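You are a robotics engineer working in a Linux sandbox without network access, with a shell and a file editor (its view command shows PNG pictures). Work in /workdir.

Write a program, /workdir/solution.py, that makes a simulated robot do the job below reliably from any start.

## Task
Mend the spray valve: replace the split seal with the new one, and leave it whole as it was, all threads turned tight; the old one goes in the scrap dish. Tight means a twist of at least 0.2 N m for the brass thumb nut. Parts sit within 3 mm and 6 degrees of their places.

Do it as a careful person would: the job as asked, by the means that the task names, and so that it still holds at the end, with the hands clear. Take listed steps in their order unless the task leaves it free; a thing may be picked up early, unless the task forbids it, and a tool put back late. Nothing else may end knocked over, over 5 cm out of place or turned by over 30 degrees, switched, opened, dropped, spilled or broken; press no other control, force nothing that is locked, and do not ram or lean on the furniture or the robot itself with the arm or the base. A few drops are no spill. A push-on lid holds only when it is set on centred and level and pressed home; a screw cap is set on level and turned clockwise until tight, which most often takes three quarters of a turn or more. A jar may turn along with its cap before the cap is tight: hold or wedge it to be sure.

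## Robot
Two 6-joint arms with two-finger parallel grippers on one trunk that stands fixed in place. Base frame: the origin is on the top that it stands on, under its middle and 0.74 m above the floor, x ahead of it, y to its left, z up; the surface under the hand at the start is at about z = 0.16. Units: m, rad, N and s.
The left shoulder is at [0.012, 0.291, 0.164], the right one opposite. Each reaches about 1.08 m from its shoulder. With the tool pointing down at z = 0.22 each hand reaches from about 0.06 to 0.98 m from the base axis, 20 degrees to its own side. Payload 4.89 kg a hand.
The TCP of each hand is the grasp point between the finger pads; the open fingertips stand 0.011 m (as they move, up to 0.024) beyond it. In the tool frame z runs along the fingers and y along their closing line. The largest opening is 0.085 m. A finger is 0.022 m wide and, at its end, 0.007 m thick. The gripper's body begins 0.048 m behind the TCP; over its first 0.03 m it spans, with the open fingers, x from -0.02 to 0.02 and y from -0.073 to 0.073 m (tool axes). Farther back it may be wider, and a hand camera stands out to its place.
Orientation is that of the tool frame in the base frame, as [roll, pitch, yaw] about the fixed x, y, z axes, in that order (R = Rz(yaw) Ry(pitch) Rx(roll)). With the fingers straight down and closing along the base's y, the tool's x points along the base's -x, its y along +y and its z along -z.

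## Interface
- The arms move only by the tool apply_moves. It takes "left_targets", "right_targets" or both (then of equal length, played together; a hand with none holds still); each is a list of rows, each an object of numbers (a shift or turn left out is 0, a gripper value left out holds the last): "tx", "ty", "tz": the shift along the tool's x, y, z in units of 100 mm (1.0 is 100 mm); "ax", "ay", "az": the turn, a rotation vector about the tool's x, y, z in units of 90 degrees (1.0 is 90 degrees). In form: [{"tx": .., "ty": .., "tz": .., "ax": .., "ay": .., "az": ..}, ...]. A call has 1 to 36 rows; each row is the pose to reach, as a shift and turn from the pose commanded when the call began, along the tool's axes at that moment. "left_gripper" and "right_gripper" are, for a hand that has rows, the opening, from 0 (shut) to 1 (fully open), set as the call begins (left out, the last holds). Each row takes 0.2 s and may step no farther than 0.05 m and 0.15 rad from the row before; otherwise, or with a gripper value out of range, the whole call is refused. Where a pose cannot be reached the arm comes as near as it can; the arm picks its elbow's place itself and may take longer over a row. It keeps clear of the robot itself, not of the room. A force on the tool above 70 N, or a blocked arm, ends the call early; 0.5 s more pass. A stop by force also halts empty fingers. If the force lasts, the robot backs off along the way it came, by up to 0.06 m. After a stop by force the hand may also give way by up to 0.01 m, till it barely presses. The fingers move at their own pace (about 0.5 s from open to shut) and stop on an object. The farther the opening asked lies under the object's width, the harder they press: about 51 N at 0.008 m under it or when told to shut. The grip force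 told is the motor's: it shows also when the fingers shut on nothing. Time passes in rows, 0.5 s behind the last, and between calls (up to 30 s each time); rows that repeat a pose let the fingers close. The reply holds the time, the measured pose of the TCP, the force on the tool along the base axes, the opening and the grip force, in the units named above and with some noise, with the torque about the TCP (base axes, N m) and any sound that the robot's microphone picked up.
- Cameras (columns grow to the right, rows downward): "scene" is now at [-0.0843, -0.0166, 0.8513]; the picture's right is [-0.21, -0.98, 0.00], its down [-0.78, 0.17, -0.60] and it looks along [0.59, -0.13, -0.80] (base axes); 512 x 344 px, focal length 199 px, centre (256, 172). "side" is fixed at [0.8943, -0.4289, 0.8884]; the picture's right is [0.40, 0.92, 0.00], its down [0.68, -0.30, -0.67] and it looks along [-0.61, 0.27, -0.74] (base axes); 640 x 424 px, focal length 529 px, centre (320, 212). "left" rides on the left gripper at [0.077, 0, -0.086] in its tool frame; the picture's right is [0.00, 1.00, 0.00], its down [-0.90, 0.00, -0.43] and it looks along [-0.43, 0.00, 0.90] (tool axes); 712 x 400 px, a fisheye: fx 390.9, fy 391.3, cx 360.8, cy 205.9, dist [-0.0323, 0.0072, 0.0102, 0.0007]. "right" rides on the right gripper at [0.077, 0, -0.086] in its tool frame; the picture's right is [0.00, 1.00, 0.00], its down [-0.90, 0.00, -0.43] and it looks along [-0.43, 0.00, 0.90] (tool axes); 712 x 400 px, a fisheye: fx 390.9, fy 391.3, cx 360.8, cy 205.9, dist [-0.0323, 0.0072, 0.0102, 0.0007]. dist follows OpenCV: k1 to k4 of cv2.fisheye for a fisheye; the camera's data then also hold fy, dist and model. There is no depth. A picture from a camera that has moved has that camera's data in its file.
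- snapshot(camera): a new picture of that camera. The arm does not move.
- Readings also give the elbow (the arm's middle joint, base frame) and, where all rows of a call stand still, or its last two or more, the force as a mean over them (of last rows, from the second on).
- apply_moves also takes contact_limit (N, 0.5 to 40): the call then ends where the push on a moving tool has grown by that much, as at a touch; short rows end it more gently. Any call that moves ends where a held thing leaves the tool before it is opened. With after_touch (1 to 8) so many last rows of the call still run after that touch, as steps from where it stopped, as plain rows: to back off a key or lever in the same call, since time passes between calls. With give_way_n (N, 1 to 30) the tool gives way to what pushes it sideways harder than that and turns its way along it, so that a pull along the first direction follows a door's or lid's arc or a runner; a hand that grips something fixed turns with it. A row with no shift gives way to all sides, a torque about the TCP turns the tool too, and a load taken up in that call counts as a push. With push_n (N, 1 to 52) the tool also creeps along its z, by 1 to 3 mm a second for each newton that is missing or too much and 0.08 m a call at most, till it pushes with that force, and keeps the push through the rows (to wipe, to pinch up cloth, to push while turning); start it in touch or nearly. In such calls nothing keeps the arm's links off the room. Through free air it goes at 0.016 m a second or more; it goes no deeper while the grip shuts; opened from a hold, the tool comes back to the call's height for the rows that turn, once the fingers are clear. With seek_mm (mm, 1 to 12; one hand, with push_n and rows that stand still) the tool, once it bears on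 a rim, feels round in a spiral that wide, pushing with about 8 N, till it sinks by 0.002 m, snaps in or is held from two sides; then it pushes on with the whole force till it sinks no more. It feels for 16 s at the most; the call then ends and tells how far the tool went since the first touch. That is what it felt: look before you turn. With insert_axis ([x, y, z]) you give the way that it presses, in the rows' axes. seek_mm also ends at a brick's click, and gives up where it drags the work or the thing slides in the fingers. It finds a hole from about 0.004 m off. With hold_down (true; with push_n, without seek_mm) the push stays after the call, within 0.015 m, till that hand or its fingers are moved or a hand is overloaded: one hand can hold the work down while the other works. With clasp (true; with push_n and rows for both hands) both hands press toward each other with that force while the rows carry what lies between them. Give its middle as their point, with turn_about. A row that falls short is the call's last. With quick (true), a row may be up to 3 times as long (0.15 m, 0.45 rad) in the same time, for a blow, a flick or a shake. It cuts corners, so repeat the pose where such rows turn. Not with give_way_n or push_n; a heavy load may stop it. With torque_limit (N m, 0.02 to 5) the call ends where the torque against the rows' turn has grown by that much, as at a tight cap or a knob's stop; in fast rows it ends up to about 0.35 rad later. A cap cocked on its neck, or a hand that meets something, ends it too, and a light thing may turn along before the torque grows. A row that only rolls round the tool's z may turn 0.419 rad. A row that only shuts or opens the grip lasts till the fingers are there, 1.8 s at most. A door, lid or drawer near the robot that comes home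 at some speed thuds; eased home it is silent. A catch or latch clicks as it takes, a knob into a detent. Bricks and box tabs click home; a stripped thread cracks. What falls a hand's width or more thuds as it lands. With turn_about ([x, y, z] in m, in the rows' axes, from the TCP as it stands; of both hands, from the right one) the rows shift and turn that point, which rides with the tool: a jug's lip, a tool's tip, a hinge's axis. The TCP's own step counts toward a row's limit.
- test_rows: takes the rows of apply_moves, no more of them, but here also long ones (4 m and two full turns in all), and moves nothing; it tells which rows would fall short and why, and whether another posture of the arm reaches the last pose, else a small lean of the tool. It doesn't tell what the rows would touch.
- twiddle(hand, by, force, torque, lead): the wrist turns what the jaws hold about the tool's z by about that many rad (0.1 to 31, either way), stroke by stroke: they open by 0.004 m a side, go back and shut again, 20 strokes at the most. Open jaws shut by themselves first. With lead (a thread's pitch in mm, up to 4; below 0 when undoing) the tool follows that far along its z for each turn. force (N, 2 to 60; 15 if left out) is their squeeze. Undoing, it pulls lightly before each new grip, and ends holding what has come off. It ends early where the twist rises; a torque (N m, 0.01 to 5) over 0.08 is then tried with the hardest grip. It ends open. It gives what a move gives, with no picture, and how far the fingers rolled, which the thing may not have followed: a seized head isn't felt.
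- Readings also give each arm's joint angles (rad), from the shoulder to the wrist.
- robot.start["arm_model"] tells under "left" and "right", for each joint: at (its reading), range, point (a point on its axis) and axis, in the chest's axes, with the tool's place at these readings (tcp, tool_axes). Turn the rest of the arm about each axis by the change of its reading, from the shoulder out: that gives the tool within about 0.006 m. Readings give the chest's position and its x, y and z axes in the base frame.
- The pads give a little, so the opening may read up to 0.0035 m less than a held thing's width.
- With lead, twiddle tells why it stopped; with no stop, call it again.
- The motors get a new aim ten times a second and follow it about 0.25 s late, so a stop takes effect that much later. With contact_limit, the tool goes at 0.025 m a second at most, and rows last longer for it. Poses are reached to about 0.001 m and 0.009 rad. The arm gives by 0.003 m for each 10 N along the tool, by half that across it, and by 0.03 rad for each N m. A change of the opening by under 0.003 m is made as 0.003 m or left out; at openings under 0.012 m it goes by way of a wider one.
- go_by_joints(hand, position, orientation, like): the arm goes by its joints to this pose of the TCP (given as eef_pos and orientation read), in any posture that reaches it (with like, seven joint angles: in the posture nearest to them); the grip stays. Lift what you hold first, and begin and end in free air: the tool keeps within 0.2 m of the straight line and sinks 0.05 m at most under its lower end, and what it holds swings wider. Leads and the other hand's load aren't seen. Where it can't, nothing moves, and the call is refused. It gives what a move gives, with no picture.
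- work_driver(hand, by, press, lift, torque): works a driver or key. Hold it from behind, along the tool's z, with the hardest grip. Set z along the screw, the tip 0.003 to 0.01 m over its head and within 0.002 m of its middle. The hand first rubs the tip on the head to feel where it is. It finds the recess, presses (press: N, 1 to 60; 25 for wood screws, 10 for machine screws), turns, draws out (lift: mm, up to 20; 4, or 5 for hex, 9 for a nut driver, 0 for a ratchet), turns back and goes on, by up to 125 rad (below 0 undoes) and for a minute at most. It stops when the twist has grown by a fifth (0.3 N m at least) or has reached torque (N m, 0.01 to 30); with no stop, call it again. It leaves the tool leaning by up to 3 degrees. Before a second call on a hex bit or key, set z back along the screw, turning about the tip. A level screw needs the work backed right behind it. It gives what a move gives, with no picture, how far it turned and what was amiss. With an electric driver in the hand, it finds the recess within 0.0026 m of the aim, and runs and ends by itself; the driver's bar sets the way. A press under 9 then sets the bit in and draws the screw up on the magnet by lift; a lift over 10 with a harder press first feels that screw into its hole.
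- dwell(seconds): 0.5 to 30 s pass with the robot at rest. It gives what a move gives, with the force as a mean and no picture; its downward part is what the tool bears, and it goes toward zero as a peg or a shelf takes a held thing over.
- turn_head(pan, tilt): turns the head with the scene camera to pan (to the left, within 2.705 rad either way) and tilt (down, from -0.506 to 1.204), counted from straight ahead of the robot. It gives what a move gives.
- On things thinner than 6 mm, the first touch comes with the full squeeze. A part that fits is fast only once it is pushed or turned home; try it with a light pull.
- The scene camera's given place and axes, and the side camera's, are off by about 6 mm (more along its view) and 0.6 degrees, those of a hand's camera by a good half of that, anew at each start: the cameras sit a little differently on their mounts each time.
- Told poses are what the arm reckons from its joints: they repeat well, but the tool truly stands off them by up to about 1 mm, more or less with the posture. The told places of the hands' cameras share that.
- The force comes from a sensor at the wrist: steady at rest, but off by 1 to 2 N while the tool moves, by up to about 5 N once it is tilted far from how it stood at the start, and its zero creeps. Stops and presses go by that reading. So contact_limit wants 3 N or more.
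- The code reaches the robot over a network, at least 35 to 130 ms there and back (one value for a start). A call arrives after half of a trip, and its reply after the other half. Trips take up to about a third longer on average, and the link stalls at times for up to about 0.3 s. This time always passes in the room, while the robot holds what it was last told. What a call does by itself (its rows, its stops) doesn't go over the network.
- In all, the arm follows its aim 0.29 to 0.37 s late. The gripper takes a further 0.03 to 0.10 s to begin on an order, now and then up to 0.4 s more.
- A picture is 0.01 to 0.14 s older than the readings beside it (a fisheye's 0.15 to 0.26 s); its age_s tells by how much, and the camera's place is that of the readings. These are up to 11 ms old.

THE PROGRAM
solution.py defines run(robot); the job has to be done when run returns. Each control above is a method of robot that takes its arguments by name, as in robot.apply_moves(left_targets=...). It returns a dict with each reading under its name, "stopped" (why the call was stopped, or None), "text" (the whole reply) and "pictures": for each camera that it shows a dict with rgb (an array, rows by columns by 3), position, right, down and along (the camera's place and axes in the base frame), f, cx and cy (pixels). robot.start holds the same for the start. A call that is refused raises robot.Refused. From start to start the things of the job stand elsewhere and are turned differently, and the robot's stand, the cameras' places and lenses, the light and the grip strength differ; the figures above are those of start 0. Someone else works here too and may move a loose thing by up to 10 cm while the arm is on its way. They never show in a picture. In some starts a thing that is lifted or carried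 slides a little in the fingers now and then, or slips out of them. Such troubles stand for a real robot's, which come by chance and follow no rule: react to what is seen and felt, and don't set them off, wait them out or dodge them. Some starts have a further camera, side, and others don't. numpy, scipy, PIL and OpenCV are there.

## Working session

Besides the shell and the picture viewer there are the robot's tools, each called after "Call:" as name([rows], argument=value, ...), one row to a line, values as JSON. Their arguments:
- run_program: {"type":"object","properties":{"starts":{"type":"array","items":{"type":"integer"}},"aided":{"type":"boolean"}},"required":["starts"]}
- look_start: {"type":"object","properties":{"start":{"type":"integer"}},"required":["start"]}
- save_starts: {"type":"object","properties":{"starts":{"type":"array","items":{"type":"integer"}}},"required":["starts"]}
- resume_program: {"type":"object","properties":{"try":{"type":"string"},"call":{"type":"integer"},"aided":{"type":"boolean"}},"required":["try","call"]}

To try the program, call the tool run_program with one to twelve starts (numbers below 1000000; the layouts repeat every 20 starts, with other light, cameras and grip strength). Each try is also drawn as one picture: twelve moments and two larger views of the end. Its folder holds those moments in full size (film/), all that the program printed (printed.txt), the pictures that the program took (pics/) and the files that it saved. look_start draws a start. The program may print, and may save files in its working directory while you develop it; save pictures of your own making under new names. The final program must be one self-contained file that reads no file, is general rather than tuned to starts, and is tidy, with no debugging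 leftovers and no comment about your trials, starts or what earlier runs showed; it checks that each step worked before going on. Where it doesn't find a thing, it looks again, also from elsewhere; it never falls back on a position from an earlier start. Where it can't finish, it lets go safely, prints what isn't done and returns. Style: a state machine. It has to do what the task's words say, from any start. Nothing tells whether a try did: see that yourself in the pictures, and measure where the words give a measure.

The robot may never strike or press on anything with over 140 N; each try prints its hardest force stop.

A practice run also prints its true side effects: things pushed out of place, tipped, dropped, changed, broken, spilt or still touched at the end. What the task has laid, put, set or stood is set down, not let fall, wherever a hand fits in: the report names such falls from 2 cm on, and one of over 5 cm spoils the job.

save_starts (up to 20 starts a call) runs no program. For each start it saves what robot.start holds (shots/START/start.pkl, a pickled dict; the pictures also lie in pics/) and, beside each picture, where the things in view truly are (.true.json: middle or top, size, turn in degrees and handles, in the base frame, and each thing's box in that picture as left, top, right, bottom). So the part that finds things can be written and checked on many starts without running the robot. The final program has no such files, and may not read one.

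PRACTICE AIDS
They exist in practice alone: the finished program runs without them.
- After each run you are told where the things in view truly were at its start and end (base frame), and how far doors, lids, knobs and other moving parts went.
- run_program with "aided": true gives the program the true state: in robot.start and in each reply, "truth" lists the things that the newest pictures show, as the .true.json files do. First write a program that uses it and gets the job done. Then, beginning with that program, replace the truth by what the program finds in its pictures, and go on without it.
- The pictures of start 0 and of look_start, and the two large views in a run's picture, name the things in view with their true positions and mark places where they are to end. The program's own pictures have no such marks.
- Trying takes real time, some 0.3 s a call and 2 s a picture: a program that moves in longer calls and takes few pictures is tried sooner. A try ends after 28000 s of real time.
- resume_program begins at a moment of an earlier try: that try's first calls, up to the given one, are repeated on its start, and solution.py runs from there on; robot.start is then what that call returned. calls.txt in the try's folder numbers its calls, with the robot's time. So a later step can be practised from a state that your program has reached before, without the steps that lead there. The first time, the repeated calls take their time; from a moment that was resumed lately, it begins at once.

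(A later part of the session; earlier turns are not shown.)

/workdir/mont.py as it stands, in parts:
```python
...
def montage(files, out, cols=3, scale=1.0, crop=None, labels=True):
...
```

```bash
cd /workdir; cut -c1-230 runs/013_start15/printed.txt | head -48; echo; cut -c1-230 runs/013_start29/printed.txt | head -48
```

```text
parked [-0.2728 -0.8323  0.4   ] [-2.505, 0.058, 0.0, 1.375, 1.433, 1.573, 0.227] [0.044, -0.44, 0.5882]
pull t=117.2 eef=[0.3393,-0.0179,0.1448] con=[-0.2,-0.1,-0.7] mea=[-0.02,-0.12,-0.66] wri=[0.02,-0.03,-0.01] gri=0.0249 gri=18.1 q6=2.697 
     held_nut clamped spra [0.325, 0.035, 0.059] y-76.0 t0; brass thumb  [0.339, -0.018, 0.15] y106.0 t0; spray valve  [0.554, -0.033, 0.133] y-91.0 t0
     carry_nut brass thumb  [0.342, -0.147, 0.15] y106.0 t0
set t=126.3 eef=[0.2659,-0.1471,0.034] con=[0.0,-0.1,0.6] wri=[0.02,0.0,0.01] gri=0.0249 gri=18.0 q6=0.998 1 (left hand): the force on the tool changed by as much as w
     left_nut brass thumb  [0.265, -0.147, 0.014] y106.0 t0
lift t=138.5 eef=[0.3392,-0.0176,0.1698] con=[0.4,-0.1,-0.7] wri=[0.02,0.05,-0.01] gri=0.0504 gri=17.8 q6=0.742 
     held_face spray face [0.339, -0.018, 0.153] y-75.0 t0
     carry_face spray face [0.331, -0.231, 0.153] y-75.0 t0
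set t=144.7 eef=[0.2554,-0.2307,0.0351] con=[0.2,-0.9,1.1] wri=[0.08,0.02,0.01] gri=0.0504 gri=17.9 q6=1.08 1 (left hand): the force on the tool changed by as much as w
     left_face spray face [0.255, -0.231, 0.018] y-75.0 t0
lift t=156.9 eef=[0.3388,-0.0173,0.1706] con=[0.0,0.0,-0.5] wri=[0.02,0.0,-0.01] gri=0.0372 gri=18.0 q6=0.742 
     held_diffuser diffuser [0.339, -0.017, 0.151] y-73.0 t1
     carry_diffuser diffuser [0.435, -0.243, 0.15] y-73.0 t1
set t=163.4 eef=[0.3587,-0.2426,0.0322] con=[0.4,-0.2,1.4] wri=[-0.04,0.03,0.02] gri=0.0372 gri=18.4 q6=0.962 1 (left hand): the force on the tool changed by as much as w
     left_diffuser diffuser [0.359, -0.243, 0.013] y-73.0 t0
lift t=176.0 eef=[0.3385,-0.0177,0.1709] con=[0.3,-0.2,-0.5] wri=[0.02,0.05,0.0] gri=0.0252 gri=4.9 q6=0.744 
     held_split split seal [0.339, -0.018, 0.147] y-72.0 t0
     carry_split split seal [0.416, 0.268, 0.147] y-72.0 t0
set t=182.8 eef=[0.3376,0.2679,0.0314] con=[0.0,-0.3,0.0] wri=[0.04,-0.01,0.0] gri=0.0252 gri=5.0 q6=0.065 1 (left hand): the force on the tool changed by as much as w
     left_split split seal [0.338, 0.268, 0.009] y-72.0 t0
     high_new seal new seal [0.339, -0.121, 0.01] y115.0 t21
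grip new seal t=196.6 eef=[0.3398,-0.1204,0.0307] con=[-3.1,3.7,16.3] mea=[-2.63,3.01,14.97] wri=[0.14,0.0,0.01] gri=0.0315 gri=4.0 q6=0.871 
lift t=198.7 eef=[0.3396,-0.1209,0.17] con=[0.1,-0.6,0.0] wri=[0.09,0.0,0.0] gri=0.0303 gri=0.0 q6=0.871 
     held_new seal new seal [0.338, -0.123, 0.013] y112.0 t0
     valve_before_new seal clamped spra [0.325, 0.035, 0.059] y-76.0 t0; new seal [0.338, -0.123, 0.013] y112.0 t0; spray valve  [0.554, -0.033, 0.133] y-91.0 t0
     over_new seal new seal [0.338, -0.123, 0.013] y112.0 t0
fit new seal t=205.6 eef=[0.3403,-0.0177,0.1133] con=[-0.2,-0.5,1.0] wri=[0.1,-0.03,0.02] gri=0.0303 gri=0.2 q6=0.74 1 (left hand): the force on the tool changed by as much as w gap -0.0017
     fitted_new seal new seal [0.338, -0.123, 0.013] y112.0 t0
     after_seal new seal [0.338, -0.123, 0.013] y112.0 t0
     high_diffuser diffuser [0.359, -0.239, 0.013] y-73.0 t0
grip diffuser t=217.2 eef=[0.359,-0.2388,0.033] con=[0.2,-0.9,0.6] mea=[-0.04,-0.69,0.5] wri=[0.12,0.04,0.02] gri=0.0336 gri=0.1 q6=0.958 
lift t=219.3 eef=[0.3588,-0.2386,0.1703] con=[-0.2,-0.3,-0.3] wri=[0.04,-0.03,-0.01] gri=0.0336 gri=0.1 q6=0.958 
     held_diffuser diffuser [0.305, -0.185, 0.013] y-76.0 t0
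     valve_before_diffuser clamped spra [0.325, 0.035, 0.059] y-76.0 t0; diffuser [0.305, -0.185, 0.013] y-76.0 t0; spray valve  [0.554, -0.033, 0.133] y-91.0 t0
     over_diffuser diffuser [0.305, -0.185, 0.013] y-76.0 t0
fit diffuser t=226.2 eef=[0.3393,-0.0176,0.1202] con=[0.0,-0.8,0.6] wri=[0.11,0.01,0.01] gri=0.0336 gri=0.1 q6=0.74  gap -0.0038
     fitted_diffuser diffuser [0.305, -0.185, 0.013] y-76.0 t0
     after_diffuser diffuser [0.305, -0.185, 0.013] y-76.0 t0
     high_spray face spray face [0.255, -0.226, 0.018] y-75.0 t0
grip spray face t=238.7 eef=[0.255,-0.2261,0.0359] con=[-0.2,-0.3,-0.1] mea=[-0.01,-0.65,0.21] wri=[0.03,-0.02,0.0] gri=0.0504 gri=18.0 q6=1.077 
lift t=240.8 eef=[0.2548,-0.2263,0.1701] con=[0.4,-0.9,-0.5] wri=[0.11,0.05,0.0] gri=0.0504 gri=17.8 q6=1.077 
     held_spray face spray face [0.255, -0.226, 0.153] y-75.0 t0
     valve_before_spray face clamped spra [0.325, 0.035, 0.059] y-76.0 t0; spray face [0.416, -0.018, 0.152] y-75.0 t0; spray valve  [0.554, -0.033, 0.133] y-91.0 t0
     over_spray face spray face [0.339, -0.018, 0.132] y-75.0 t0
fit spray face t=248.2 eef=[0.3395,-0.0179,0.1178] con=[0.1,-1.0,0.9] wri=[0.11,-0.01,0.01] gri=0.0504 gri=17.5 q6=0.74 1 (left hand): the force on the tool changed by as much as w gap -0.0004
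     fitted_spray face spray face [0.34, -0.018, 0.1] y-75.0 t0
     after_face spray face [0.34, -0.018, 0.1] y-75.0 t0

parked [-0.2732 -0.832   0.3998] [-2.51, 0.056, 0.0, 1.379, 1.435, 1.564, -0.557] [0.0449, -0.4399, 0.5879]
pull t=112.5 eef=[0.3161,-0.115,0.1448] con=[-0.1,0.3,-0.2] mea=[-0.12,0.21,-0.37] wri=[-0.03,-0.03,0.0] gri=0.0251 gri=23.2 q6=2.698 
     held_nut clamped spra [0.311, -0.061, 0.059] y-85.0 t0; brass thumb  [0.316, -0.115, 0.123] y-149.0 t0; spray valve  [0.514, -0.05, 0.133] y-88.0 t0
     carry_nut brass thumb  [0.316, -0.115, 0.123] y-149.0 t0
set t=122.2 eef=[0.2045,-0.2678,0.032] con=[0.1,0.0,1.4] wri=[-0.01,-0.03,0.01] gri=0.0213 gri=0.0 q6=0.274 1 (left hand): the force on the tool changed by as much as w
     left_nut brass thumb  [0.316, -0.115, 0.123] y-149.0 t0
lift t=134.1 eef=[0.316,-0.1157,0.1706] con=[-0.3,0.0,-0.4] wri=[0.02,-0.04,0.0] gri=0.0521 gri=23.1 q6=0.897 
     held_face spray face [0.316, -0.116, 0.152] y-84.0 t2
     carry_face spray face [0.379, -0.236, 0.152] y-84.0 t2
set t=139.9 eef=[0.3023,-0.2344,0.0363] con=[-0.5,0.0,0.0] wri=[0.01,-0.06,0.01] gri=0.0505 gri=18.4 q6=1.021 1 (left hand): the force on the tool changed by as much as w
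     left_face spray face [0.303, -0.235, 0.018] y-77.0 t0
lift t=151.4 eef=[0.316,-0.1154,0.1708] con=[-0.2,0.1,-0.1] wri=[-0.02,-0.03,-0.01] gri=0.0388 gri=22.4 q6=0.895 
     held_diffuser diffuser [0.315, -0.116, 0.148] y-84.0 t0
     carry_diffuser diffuser [0.405, -0.315, 0.148] y-84.0 t0
set t=157.4 eef=[0.3296,-0.3141,0.0352] con=[0.0,-0.7,1.1] wri=[0.08,-0.04,0.0] gri=0.0388 gri=22.8 q6=1.045 1 (left hand): the force on the tool changed by as much as w
     left_diffuser diffuser [0.329, -0.314, 0.013] y-84.0 t0
lift t=168.9 eef=[0.3164,-0.1149,0.1678] con=[-0.6,0.1,0.0] wri=[-0.01,-0.09,0.01] gri=0.0247 gri=0.1 q6=0.895 6 (left hand): the held thing left the tool; the commanded p
     held_split split seal [0.315, -0.118, 0.095] y-81.0 t0
     carry_split split seal [0.315, -0.118, 0.095] y-81.0 t0
set t=175.7 eef=[0.2762,0.169,0.0278] con=[0.2,0.2,1.0] wri=[0.0,-0.03,0.01] gri=0.0247 gri=0.0 q6=0.442 1 (left hand): the force on the tool changed by as much as w
     left_split split seal [0.315, -0.118, 0.095] y-81.0 t0
     high_new seal new seal [0.235, -0.363, 0.013] y90.0 t0
grip new seal t=190.3 eef=[0.2335,-0.3624,0.0329] con=[-0.6,-0.5,2.0] mea=[-0.37,-0.02,1.72] wri=[0.08,-0.08,0.01] gri=0.03 gri=1.6 q6=0.281 
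lift t=192.4 eef=[0.2336,-0.363,0.1698] con=[-0.3,-0.3,-0.4] wri=[0.05,-0.05,-0.01] gri=0.03 gri=1.3 q6=0.281 
     held_new seal new seal [0.234, -0.365, 0.149] y92.0 t0
     valve_before_new seal clamped spra [0.31, -0.063, 0.059] y-85.0 t0; new seal [0.394, -0.116, 0.15] y143.0 t0; spray valve  [0.514, -0.05, 0.133] y-88.0 t0
     over_new seal new seal [0.316, -0.115, 0.127] y143.0 t0
fit new seal t=199.5 eef=[0.315,-0.1149,0.1235] con=[-0.1,-0.1,1.2] wri=[0.01,-0.03,0.0] gri=0.0331 gri=15.2 q6=0.897 1 (left hand): the force on the tool changed by as much as w gap 0.0085
     fitted_new seal new seal [0.317, -0.115, 0.104] y143.0 t0
     after_seal new seal [0.317, -0.115, 0.104] y143.0 t0
     high_diffuser diffuser [0.329, -0.314, 0.013] y-84.0 t0
grip diffuser t=210.4 eef=[0.3291,-0.3142,0.0333] con=[-0.3,-0.5,0.6] mea=[-0.26,-0.36,0.68] wri=[0.08,-0.05,0.0] gri=0.0388 gri=22.8 q6=1.045 
lift t=212.6 eef=[0.329,-0.3141,0.1702] con=[-0.5,-0.3,-0.2] wri=[0.05,-0.05,0.0] gri=0.0338 gri=0.1 q6=1.045 6 (left hand): the held thing left the tool; the commanded pheard=thud
     held_diffuser diffuser [0.298, -0.288, 0.016] y158.0 t172
     valve_before_diffuser clamped spra [0.31, -0.063, 0.059] y-85.0 t0; diffuser [0.3, -0.291, 0.013] y157.0 t180; spray valve  [0.514, -0.05, 0.133] y-88.0 t0
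     over_diffuser diffuser [0.3, -0.291, 0.013] y157.0 t180
fit diffuser t=219.3 eef=[0.3171,-0.1152,0.1221] con=[-0.6,-0.3,1.1] wri=[0.08,-0.07,-0.01] gri=0.0338 gri=0.1 q6=0.894 1 (left hand): the force on the tool changed by as much as w gap -0.0019
     fitted_diffuser diffuser [0.3, -0.291, 0.013] y157.0 t180
     after_diffuser diffuser [0.3, -0.291, 0.013] y157.0 t180
     high_spray face spray face [0.303, -0.235, 0.018] y-77.0 t0
grip spray face t=230.8 eef=[0.3027,-0.2348,0.0357] con=[-0.6,-0.3,0.3] mea=[-0.3,-0.41,0.22] wri=[0.05,-0.07,0.01] gri=0.0505 gri=17.8 q6=1.021 
lift t=232.9 eef=[0.3022,-0.2347,0.1695] con=[-0.1,-0.1,-1.1] wri=[0.03,-0.03,0.0] gri=0.0505 gri=18.7 q6=1.021 
     held_spray face spray face [0.302, -0.235, 0.152] y-76.0 t0
     valve_before_spray face clamped spra [0.31, -0.063, 0.059] y-85.0 t0; spray face [0.393, -0.115, 0.153] y-76.0 t0; spray valve  [0.514, -0.05, 0.133] y-88.0 t0
     over_spray face spray face [0.316, -0.115, 0.133] y-76.0 t0
fit spray face t=239.3 eef=[0.3158,-0.1159,0.1236] con=[-1.1,-3.4,-2.6] wri=[0.05,-0.08,0.0] gri=0.0505 gri=18.2 q6=0.895 1 (left hand): the force on the tool changed by as much as w gap 0.0054
     fitted_spray face spray face [0.315, -0.116, 0.11] y-76.0 t0
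seek t=248.0 eef=[0.3164,-0.1172,0.1176] con=[-1.3,0.5,0.8] mea=[-1.71,-2.02,6.29] wri=[0.04,-0.08,0.0] gri=0.0505 gri=18.2 q6=0.894 3 (left hand): it sank and bears again, or is held from two the left tool went since the first to
```

View /workdir/runs/013_start29/film.png

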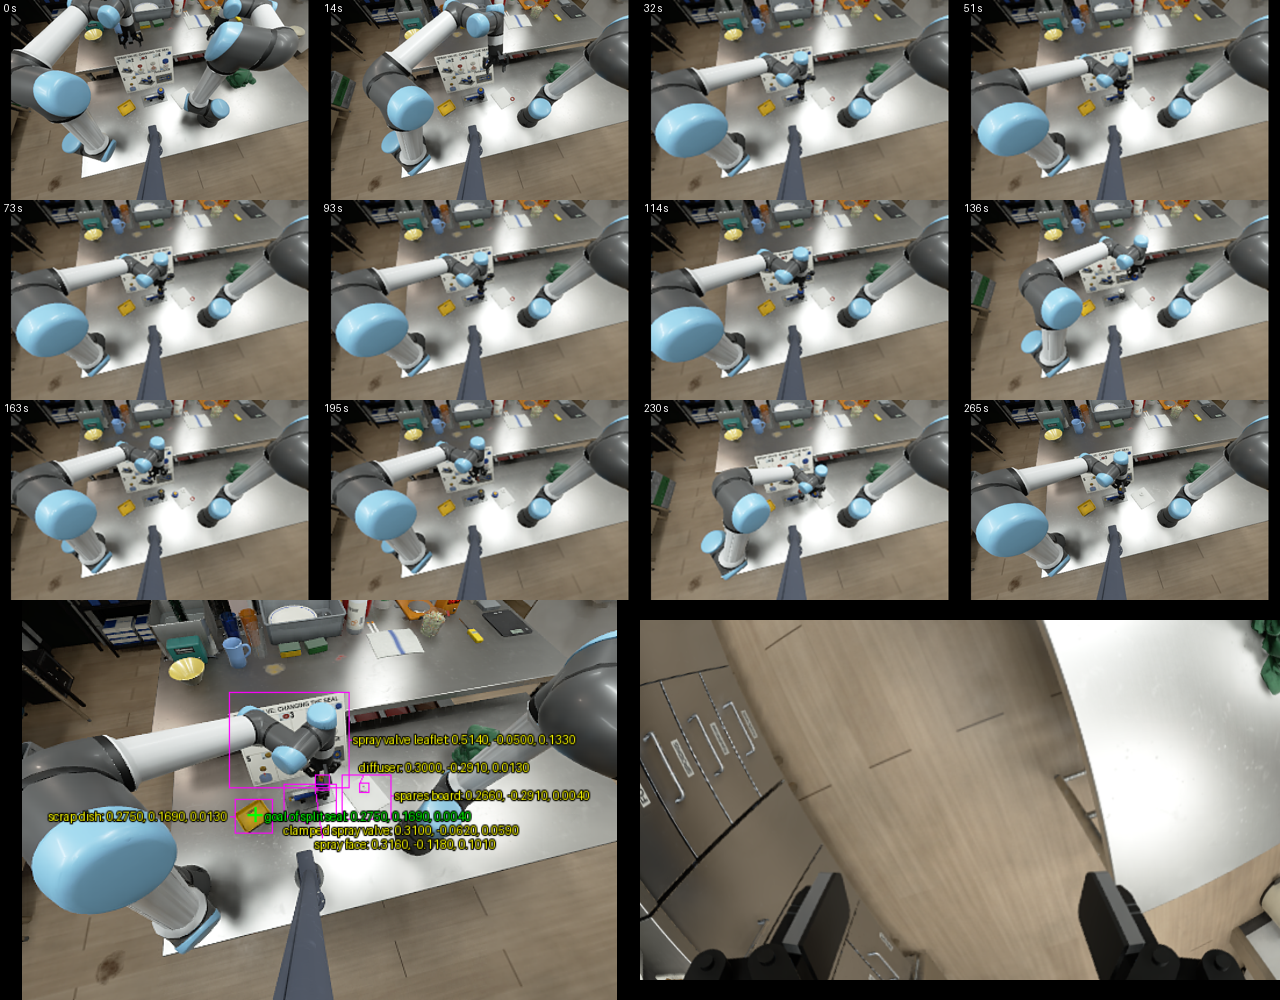

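```bash
cd /workdir; cat > ds.py <<'E'
import pickle,glob,json,cv2,numpy as np
def load(run):
    L=pickle.load(open(f'runs/{run}/log.pkl','rb'))
    fs=sorted(f for f in glob.glob(f'runs/{run}/pics/*.png') if '/000_' not in f)
    assert len(L)==len(fs),(len(L),len(fs))
    for l,f in zip(L,fs): l['file']=f; l['run']=run
    return L
def picture(f):
    d=json.load(open(f[:-3]+'json')); d['rgb']=cv2.imread(f)[:,:,::-1].copy(); return d
RUNS=['009_start0','013_start8','013_start15','013_start36','013_start29']
def files(tags,runs=RUNS):
    return [l['file'] for r in runs for t in tags for l in load(r) if l['tag']==t]
E
python3 - <<'E'
from ds import *; from mont import montage
montage(files(['held_nut','held_face','held_diffuser','held_split','held_new seal','over_diffuser'],['013_start36']),'v/a.png',2,1.0)
montage(files(['high_new seal','high_diffuser','high_spray face','high_brass thumb nut','hover_diffuser','around_diffuser'],['013_start29']),'v/b.png',2,1.0)
E
```

```text
(no output)
```

View /workdir/v/a.png

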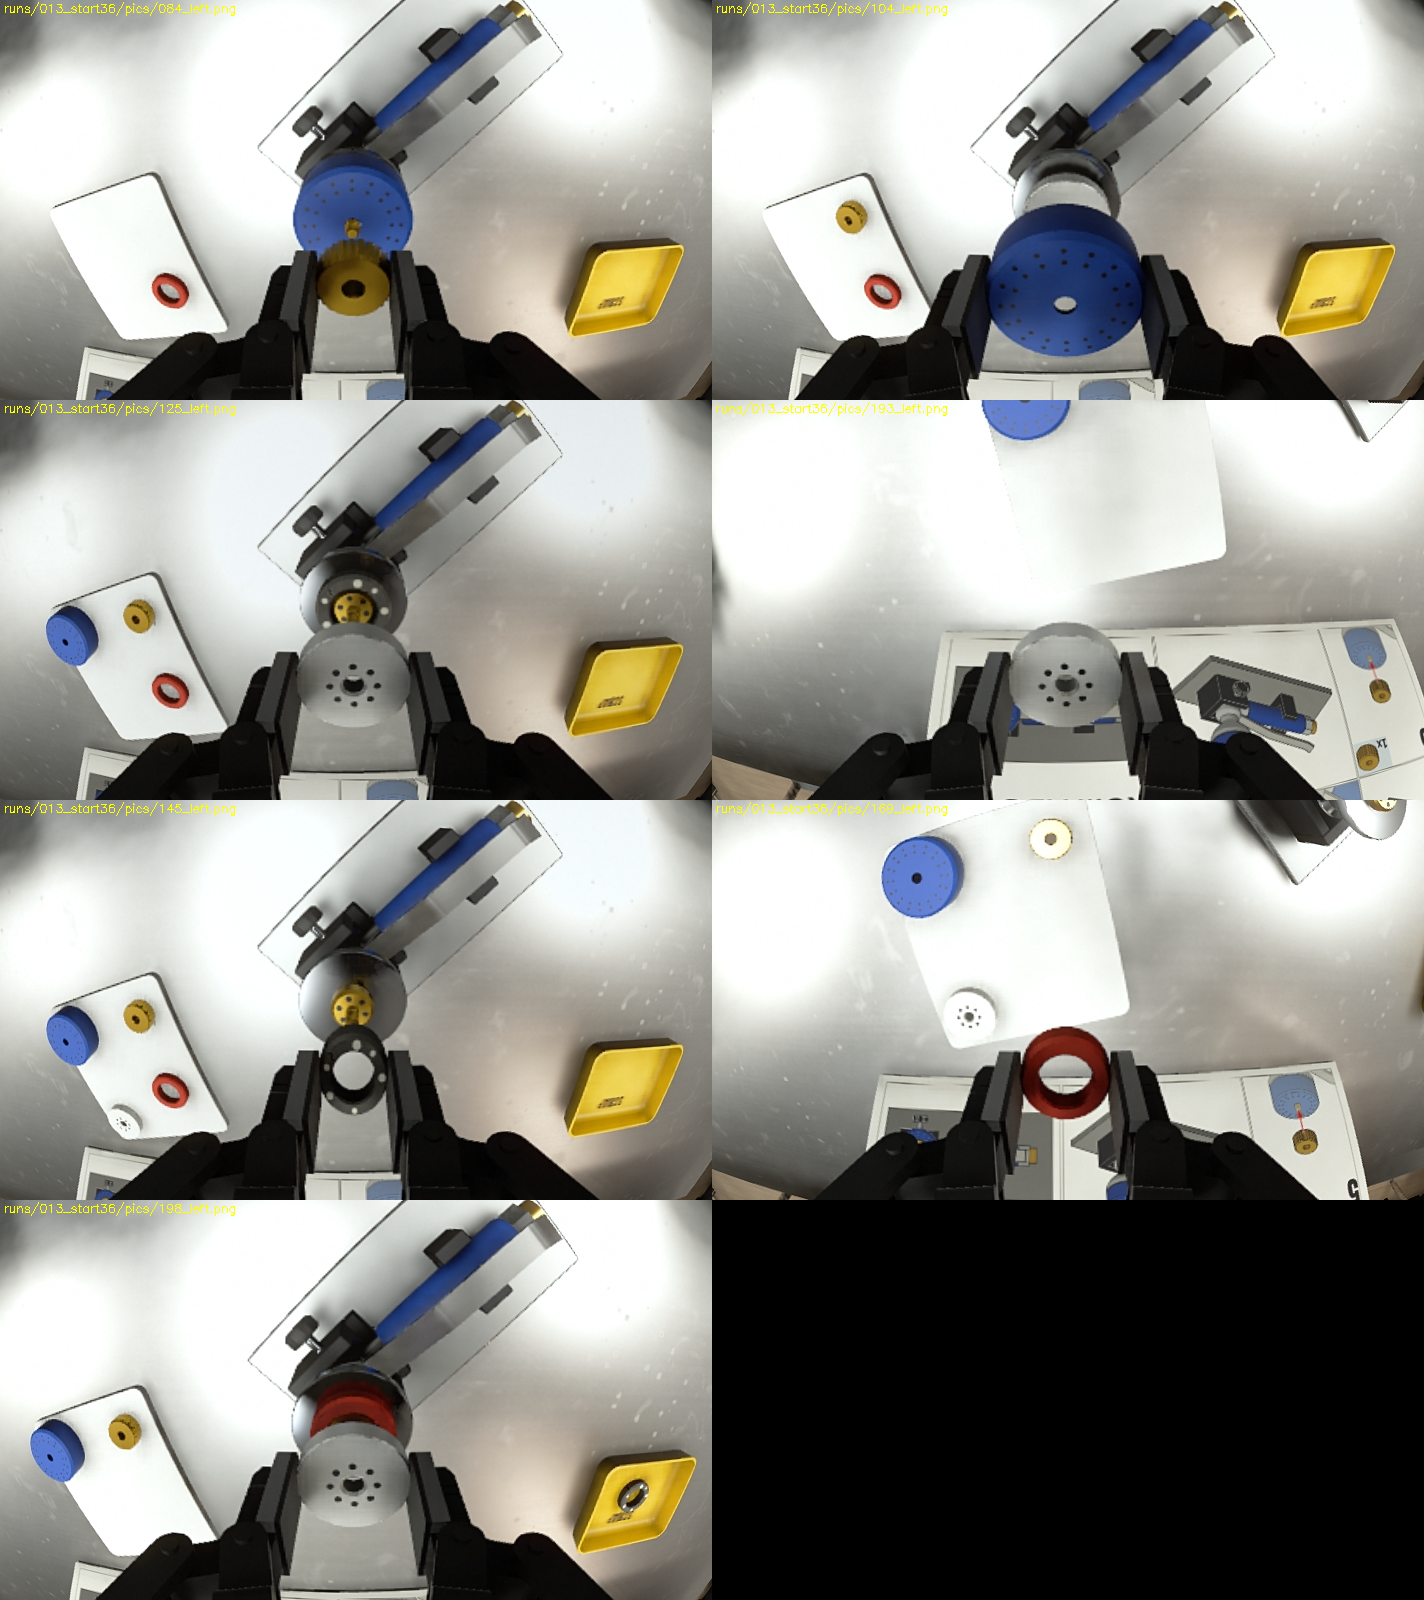

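View /workdir/v/b.png

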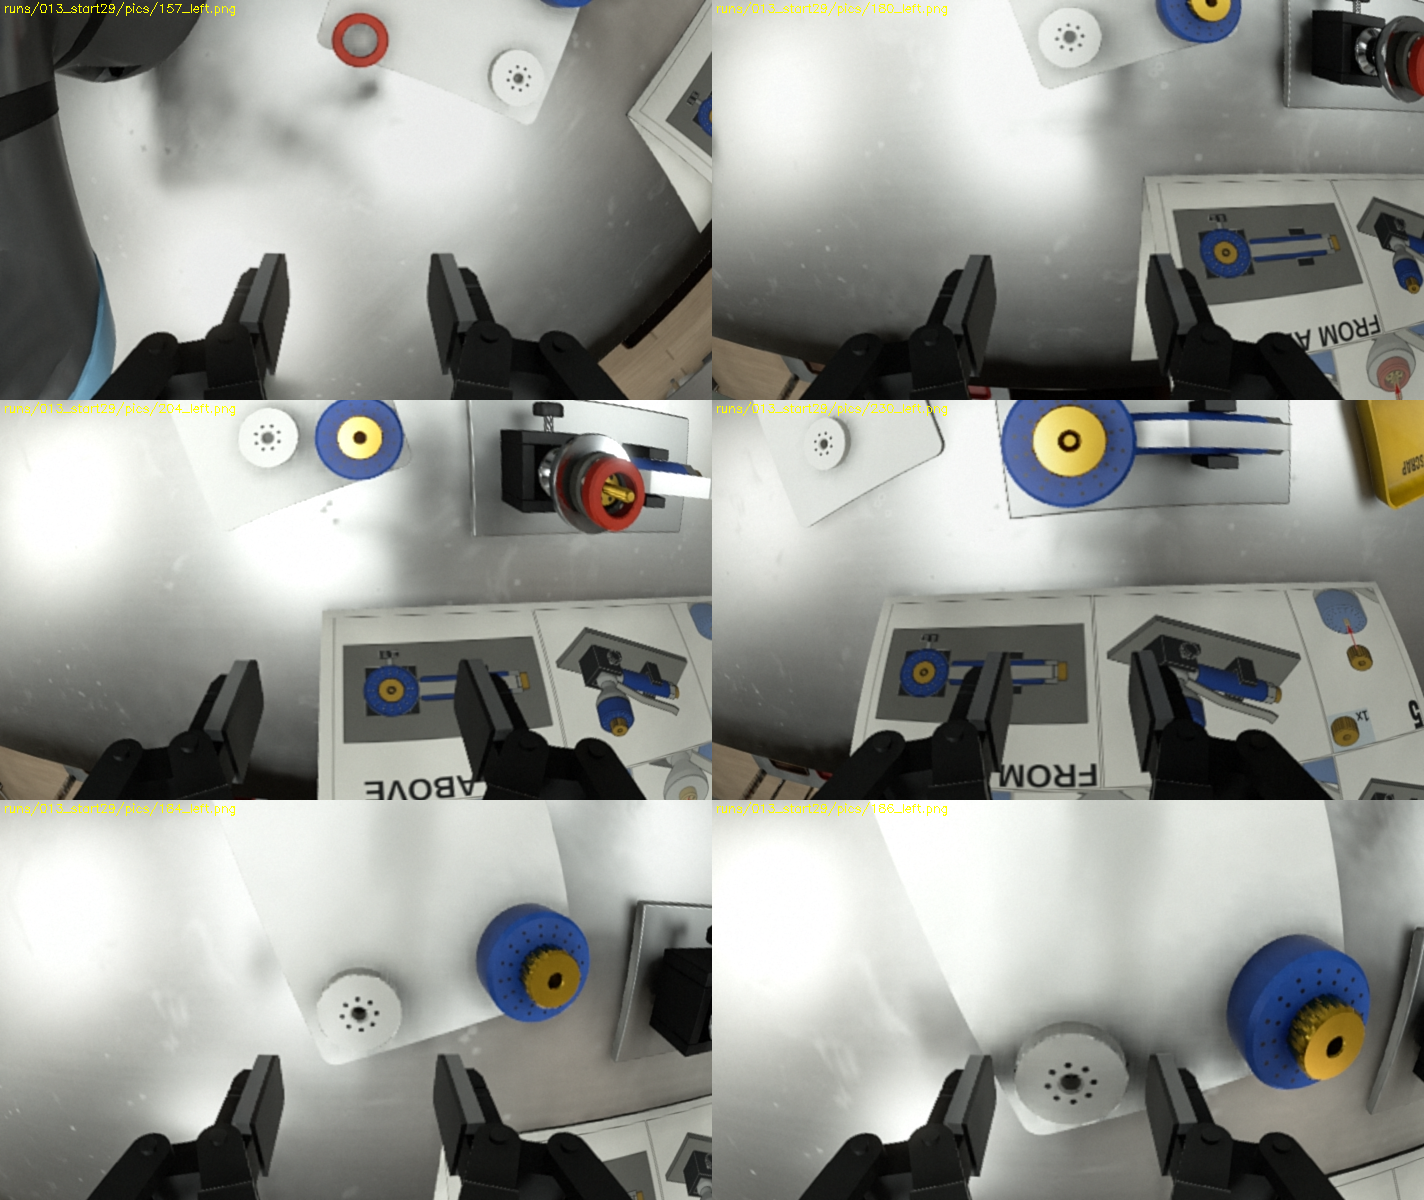

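```bash
cd /workdir; python3 - <<'E'
from ds import *; from mont import montage
montage(files(['held_brass thumb nut','held_spray face','held_diffuser','held_new seal','held_split','on_split','on_diffuser','on_face'],['013_start8'])[:9],'v/a.png',3,2.6,crop=(265,190,445,370),labels=False)
E
```

```text
(no output)
```

View /workdir/v/a.png

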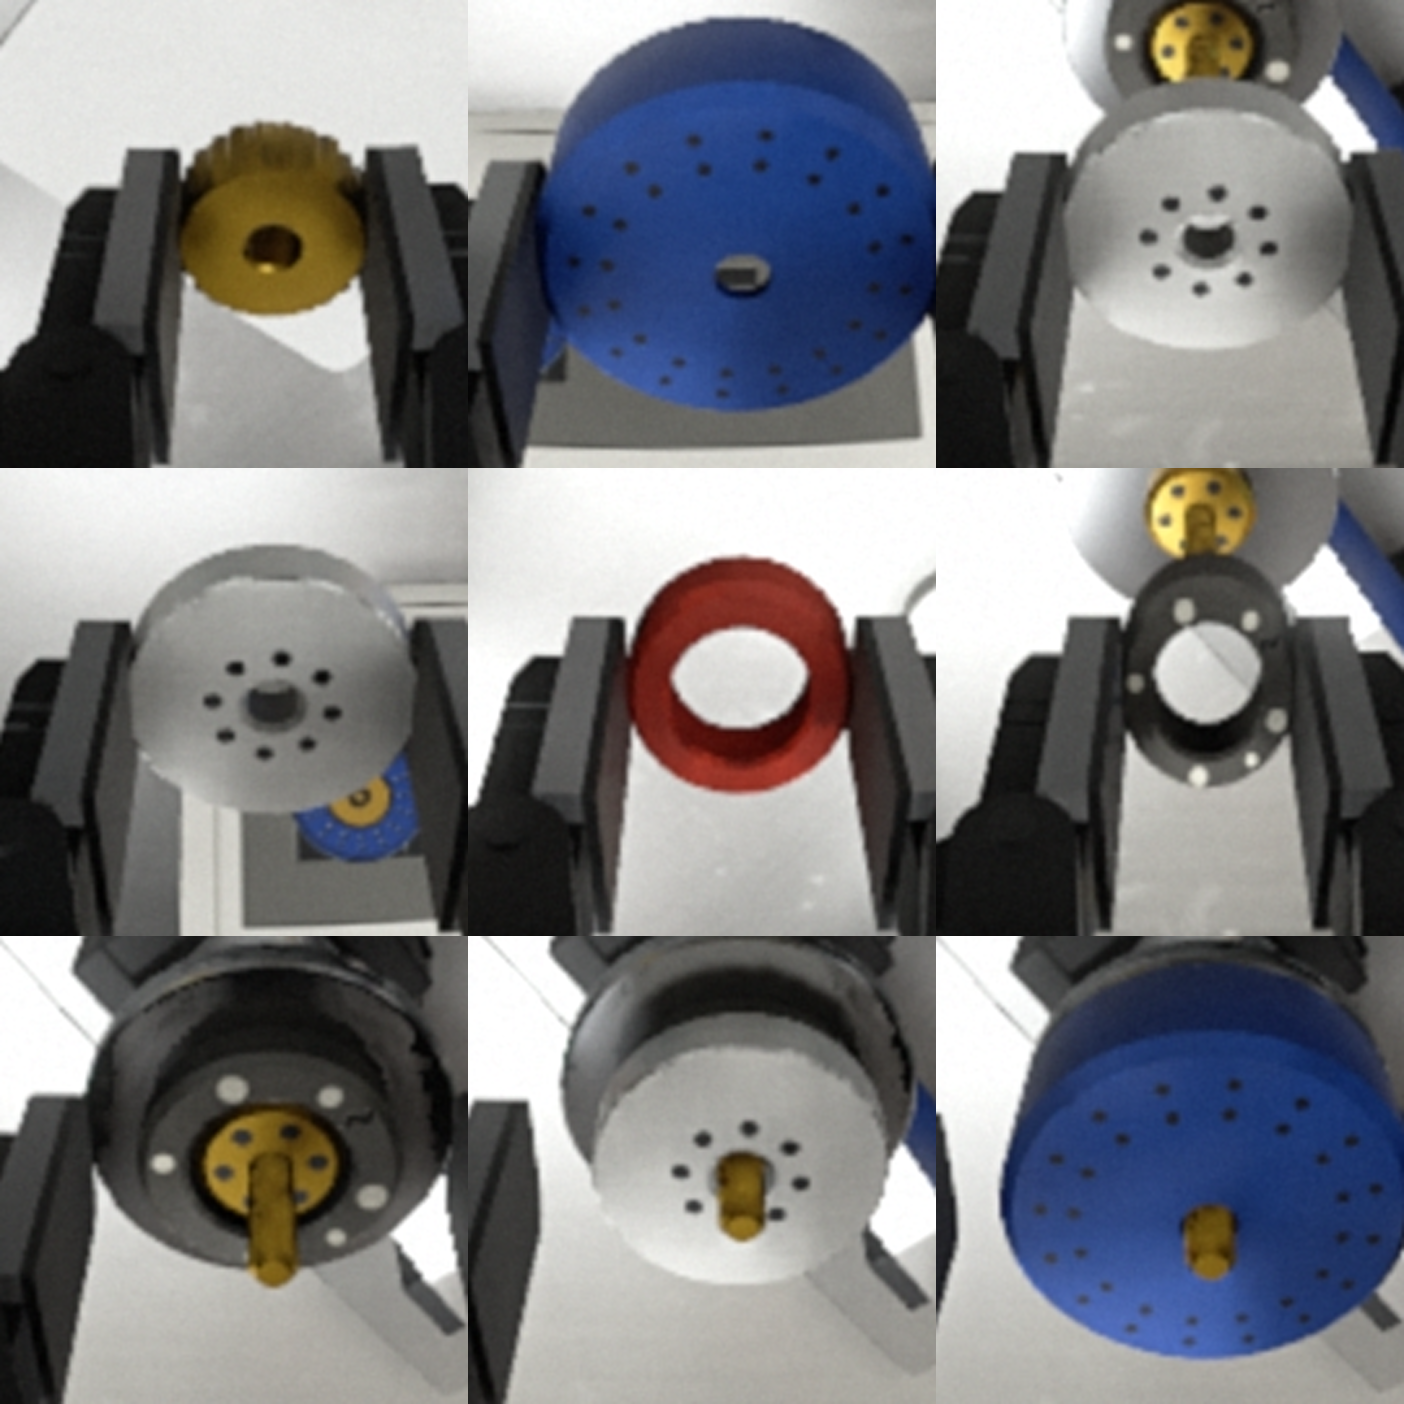

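```bash
cd /workdir; python3 - <<'E'
from ds import *; from mont import montage
L=load('013_start15')
for l in L:
    if 'diffuser' in l['tag'] and l['t'] and l['t']>200 and l['t']<220: print(l['tag'],l['pos'],l['truth'].get('diffuser',{}).get('centre'))
print([l['truth']['new seal'] for l in L if l['tag']=='high_new seal'])
print([l['truth']['clamped spray valve'] for l in L if l['tag']=='valve_face'])
print([l['truth'].get('spares board') for l in L if l['tag']=='overview'])
montage(files(['cal'],['013_start8']),'v/a.png',3,0.66)
E
```

```text
[{'name': 'new seal', 'centre': [0.339, -0.121, 0.01], 'size': [0.035, 0.033, 0.009], 'yaw': 115.0, 'tilt': 21, 'foot_top_z': [-0.002, 0.023]}]
[{'name': 'clamped spray valve', 'centre': [0.325, 0.035, 0.059], 'size': [0.2, 0.1, 0.118], 'yaw': -76.0, 'tilt': 0, 'foot_top_z': [0.0, 0.119]}]
[{'name': 'spares board', 'centre': [0.312, -0.195, 0.004], 'size': [0.14, 0.16, 0.008], 'yaw': -97.0, 'tilt': 0, 'foot_top_z': [0.0, 0.008]}, {'name': 'spares board', 'centre': [0.312, -0.195, 0.004], 'size': [0.14, 0.16, 0.008], 'yaw': -97.0, 'tilt': 0, 'foot_top_z': [0.0, 0.008]}]
```

View /workdir/v/a.png

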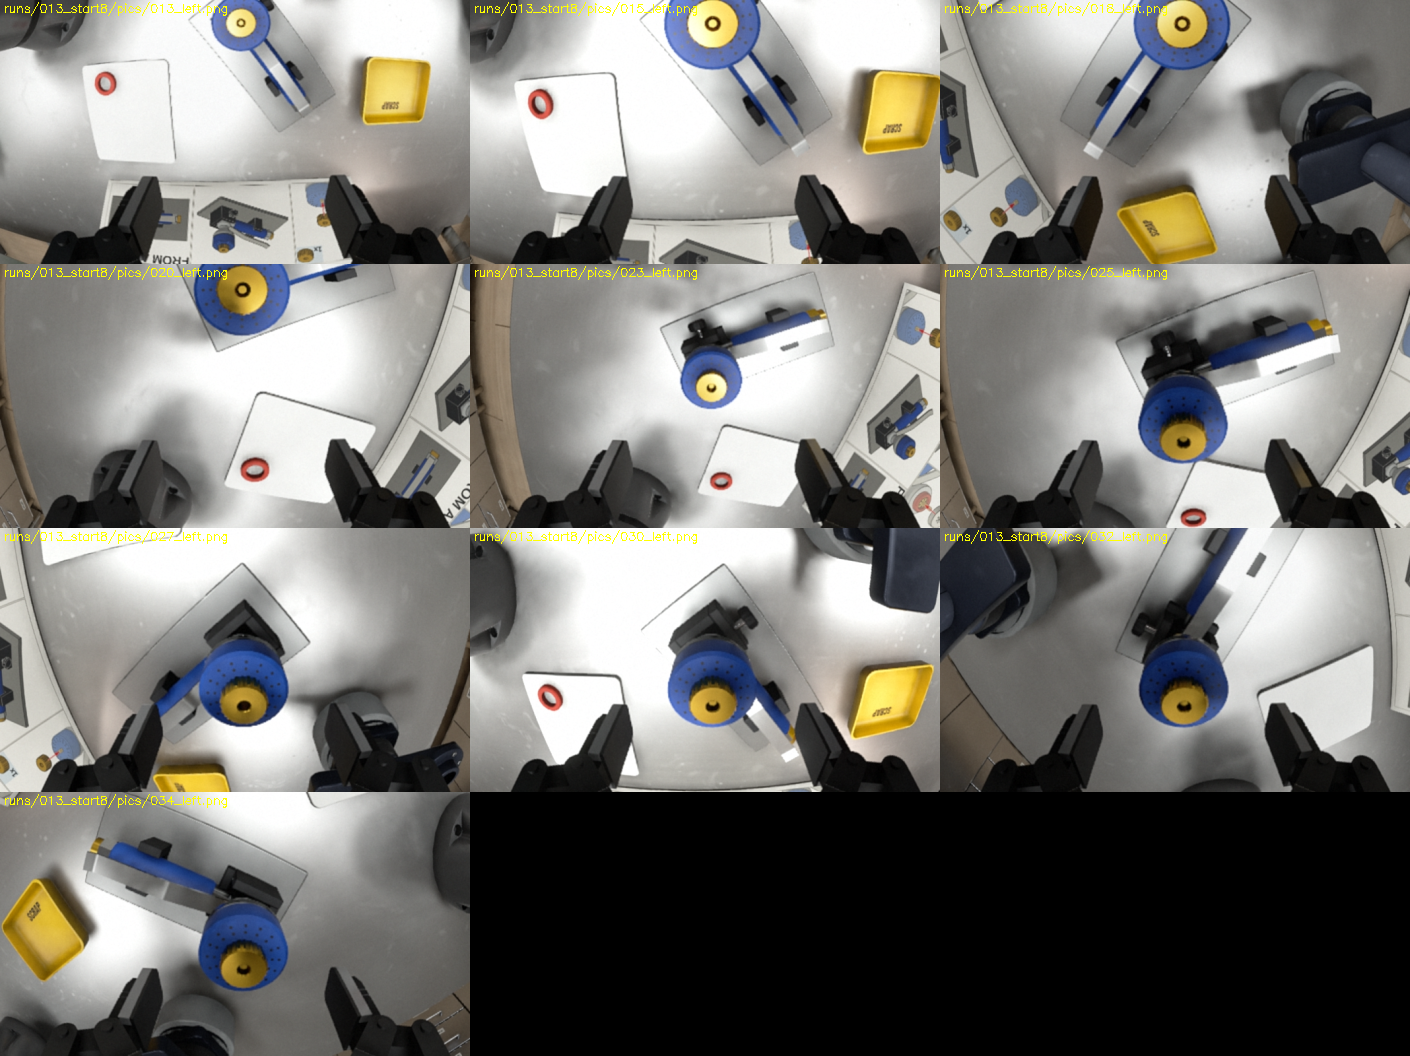

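```bash
cd /workdir; python3 - <<'E'
from ds import *
L=load('013_start15')
for l in L:
    if l['tag'] in('high_diffuser','hover_diffuser','around_diffuser','gripped_diffuser'): print(l['tag'],l['pos'],l['truth'].get('diffuser',{}).get('centre'))
E
cat > cal0.py <<'E'
from ds import *
from scipy.spatial.transform import Rotation
from scipy.optimize import least_squares
class View:
    def __init__(s,p):
        s.rgb=p['rgb']; s.p=p
        s.pos0=np.array(p['position']); A=np.array([p['right'],p['down'],p['along']]); u,_,v=np.linalg.svd(A); s.ax0=u@v
        s.mount(np.zeros(6))
    def mount(s,m):
        s.pos=s.pos0+m[:3]@s.ax0; s.ax=Rotation.from_rotvec(m[3:6]).as_matrix()@s.ax0; s.k=1+(m[6] if len(m)>6 else 0)
    def project(s,P):
        c=(P-s.pos)@s.ax.T; r=np.hypot(c[...,0],c[...,1])+1e-12; t=np.arctan2(r,c[...,2]); k=s.p['dist']; t2=t*t
        d=t*(1+t2*(k[0]+t2*(k[1]+t2*(k[2]+t2*k[3]))))/r*s.k
        return np.stack([s.p['f']*d*c[...,0]+s.p['cx'],s.p['fy']*d*c[...,1]+s.p['cy']],-1)
    def ray(s,uv):
        q=cv2.fisheye.undistortPoints(np.asarray(uv,float).reshape(-1,1,2),np.array([[s.p['f']*s.k,0,s.p['cx']],[0,s.p['fy']*s.k,s.p['cy']],[0,0,1]]),np.array(s.p['dist'])).reshape(-1,2)
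        d=np.c_[q,np.ones(len(q))]@s.ax; return d/np.linalg.norm(d,axis=1)[:,None]
    def plane(s,uv,z):
        d=s.ray(uv); return s.pos+d*((z-s.pos[2])/d[:,2])[:,None]
def dots(v,sig=1.4,th=0.08):
    g=np.log(v.rgb.max(2).astype(np.float32)+10)
    b=cv2.GaussianBlur(g,(0,0),sig)
    xx=cv2.Sobel(b,-1,2,0,ksize=3)/4; yy=cv2.Sobel(b,-1,0,2,ksize=3)/4; xy=cv2.Sobel(b,-1,1,1,ksize=3)/4
    lam=((xx+yy)/2-np.sqrt(((xx-yy)/2)**2+xy**2))*sig**2
    lap=(xx+yy)
    y,x=np.nonzero((lam==cv2.dilate(lam,np.ones((5,5))))&(lam>th/4))
    k=(x>1)&(y>1)&(x<g.shape[1]-2)&(y<g.shape[0]-2); x,y=x[k],y[k]
    f=lap
    dx=(f[y,x+1]-f[y,x-1])/2/(2*f[y,x]-f[y,x+1]-f[y,x-1]); dy=(f[y+1,x]-f[y-1,x])/2/(2*f[y,x]-f[y+1,x]-f[y-1,x])
    k=(abs(dx)<1)&(abs(dy)<1)
    return np.c_[x+dx,y+dy][k],lam[y,x][k]
if __name__=='__main__':
  for run in RUNS:
    L=[l for l in load(run) if l['tag']=='cal']; V=[View(picture(l['file'])) for l in L]
    c0=np.array(L[-1]['truth']['spray face']['centre'])
    obs=[]
    for i,v in enumerate(V):
        uv,w=dots(v); P=v.plane(uv,0.111); rgb=cv2.blur(v.rgb,(9,9))[uv[:,1].astype(int),uv[:,0].astype(int)].astype(float)
        k=(np.linalg.norm(P[:,:2]-c0[:2],axis=1)<0.034)&(rgb[:,2]>rgb[:,0]*1.4)
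        uv,P=uv[k],P[k]
        g=np.stack(np.meshgrid(*[np.arange(-.009,.009,.0004)]*2),-1).reshape(-1,2)+c0[:2]
        r=np.linalg.norm(P[None,:,:2]-g[:,None],axis=2)
        s=(np.exp(-((r-.0177)/.0007)**2)+np.exp(-((r-.0221)/.0007)**2)).sum(1); c=g[s.argmax()]; r=r[s.argmax()]
        a=np.arctan2(P[:,1]-c[1],P[:,0]-c[0]); ring=(r>0.02).astype(int); k=abs(r-np.array([.0177,.0221])[ring])<.0015
        obs.append((uv[k],a[k],ring[k]))
    ph=np.angle(sum(np.exp(14j*o[1]).sum() for o in obs))/14
    def res(x,use=None):
        out=[]
        for i,(v,(uv,a,ring)) in enumerate(zip(V,obs)):
            if use is not None and i not in use: continue
            v.mount(np.r_[x[:6]*[1e-3,1e-3,1e-3,1e-2,1e-2,1e-2],x[12]*0]); an=np.round((a-ph)*14/2/np.pi)*2*np.pi/14+ph+x[9]*.01; R=np.array([.0177,.0221])[ring]+x[10:12][ring]*1e-3
            P=np.c_[c0[0]+x[6]*1e-3+R*np.cos(an),c0[1]+x[7]*1e-3+R*np.sin(an),np.full(len(a),.111+x[8]*1e-3)]
            out.append((v.project(P)-uv).ravel())
        return out
    f=lambda x:np.r_[np.concatenate(res(x)),x[:3]/4,x[3:6]/.6,x[8]/0.5]
    s=least_squares(f,np.zeros(13),loss='soft_l1',f_scale=.5)
    print(run,np.round(s.x[:12],2),'n',[len(o[1]) for o in obs])
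    print('   mean',' '.join(str(np.round(np.median(r.reshape(-1,2),0),1)) for r in res(s.x)),'\n   sd',np.round([1.48*np.median(abs(r.reshape(-1,2)-np.median(r.reshape(-1,2),0))) for r in res(s.x)],2))
E
python3 cal0.py
```

```text
high_diffuser [ 0.4356 -0.2386  0.1694] [0.359, -0.239, 0.013]
hover_diffuser [ 0.3596 -0.2392  0.0849] [0.359, -0.239, 0.013]
around_diffuser [ 0.3589 -0.2388  0.033 ] [0.305, -0.185, 0.013]
gripped_diffuser [ 0.359  -0.2388  0.033 ] [0.305, -0.185, 0.013]
009_start0 [-2.17  1.56  6.29  0.13  0.09 -0.27  0.12  0.52  0.01 -0.62 -1.24 -1.67] n [18, 20, 20, 20, 20, 21, 22, 20, 21, 22]
   mean [-0.3  0.3] [ 0.1 -1.4] [-0.4 -0.7] [0.4 1.1] [ 0.3 -0.8] [-0.3 -0.2] [-0.3  0.6] [0.7 0. ] [ 0. -0.] [ 0.2 -0.2] 
   sd [2.47 3.91 4.89 2.7  2.61 2.77 3.9  4.01 4.97 3.76]
013_start8 [-1.4  -2.54 -1.72  1.87  1.68 -4.    0.52 -0.99 -0.05 -4.57  0.3  -0.35] n [20, 17, 17, 16, 22, 20, 19, 16, 19, 18]
   mean [1.2 0.2] [1.8 3.8] [ 0.7 -2.5] [-6.9 -2.2] [-1.  -0.5] [-1.3  0.2] [-1.7 -2.3] [10.9  5.8] [-0.3  1.8] [ 0.8 -4.2] 
   sd [3.29 4.09 5.53 3.62 3.77 4.46 3.83 5.24 3.36 2.81]
013_start15 [-1.58 -2.15  9.57 -0.59  0.15  0.19  0.68  0.99  0.04 -0.14 -1.23 -1.64] n [29, 21, 21, 22, 24, 22, 22, 23, 22, 23]
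   mean [-0.1 -0.3] [-1.  -0.5] [0.  0.9] [0.1 1.6] [ 0.2 -0.1] [-0.  -1.4] [-0.9 -0.8] [1.4 1.6] [-1.2  0.4] [0.4 0.9] 
   sd [3.37 5.02 4.74 3.33 2.57 3.08 3.54 4.78 3.93 4.11]
013_start36 [ 2.42  1.84 -2.11 -2.06 -0.84  2.78 -0.01 -0.83 -0.04  2.56  0.22 -0.21] n [23, 20, 18, 20, 23, 22, 21, 20, 26, 22]
   mean [ 5.6 -2.1] [-2.3  3.6] [0.3 4.7] [-0.8 -7.4] [-3.9  1.2] [4.9 2.6] [3.6 1.7] [-6.8 -3.9] [3.7 0.9] [-5.  -3.5] 
   sd [2.43 4.8  5.23 3.86 3.17 3.55 4.82 5.75 5.   5.2 ]
013_start29 [-0.85  1.49 -4.39 -1.92 -1.33  0.09 -1.08  0.05 -0.03 -0.47  0.27 -0.83] n [22, 18, 19, 17, 21, 17, 19, 18, 18, 19]
   mean [-0.1 -2.3] [6.1 0.3] [-4.  2.] [-5.1 -2.8] [0.2 0.2] [4.2 0.1] [-0.9  1.1] [-4.6 -1.1] [-0.   0.1] [ 3.2 -0.4] 
   sd [3.81 4.67 5.81 5.22 3.27 4.52 5.73 3.92 3.94 5.03]
```

```bash
cd /workdir; python3 - <<'E'
from cal0 import *
out=[]
for run,tag,z in (('013_start8','on_face',.111),('013_start36','valve_face',.111),('013_start8','on_diffuser',.108),('013_start8','on_split',.099),('013_start36','valve_split',.099),('013_start36','after_seal',.099)):
    l=[l for l in load(run) if l['tag']==tag][0]; v=View(picture(l['file']))
    c=np.array([x for x in load(run) if x['tag']=='on_face'][0]['pos'])
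    g=np.arange(-.035,.035,.00015); X,Y=np.meshgrid(g+c[0],g+c[1]); uv=v.project(np.stack([X,Y,0*X+z],-1)).astype(np.float32)
    out.append(cv2.remap(v.rgb,uv[...,0],uv[...,1],cv2.INTER_CUBIC)[:,:,::-1])
    uv,w=dots(v); P=v.plane(uv,z)[:,:2]-c[:2]; k=np.linalg.norm(P,axis=1)<.03
    for p in P[k]: cv2.circle(out[-1].base if False else out.__setitem__(-1,np.ascontiguousarray(out[-1])) or out[-1],tuple(((p+.035)/.00015).astype(int)),2,(0,255,0),-1)
cv2.imwrite('v/a.png',np.vstack([np.hstack(out[:3]),np.hstack(out[3:])]))
E
```

```text
(no output)
```

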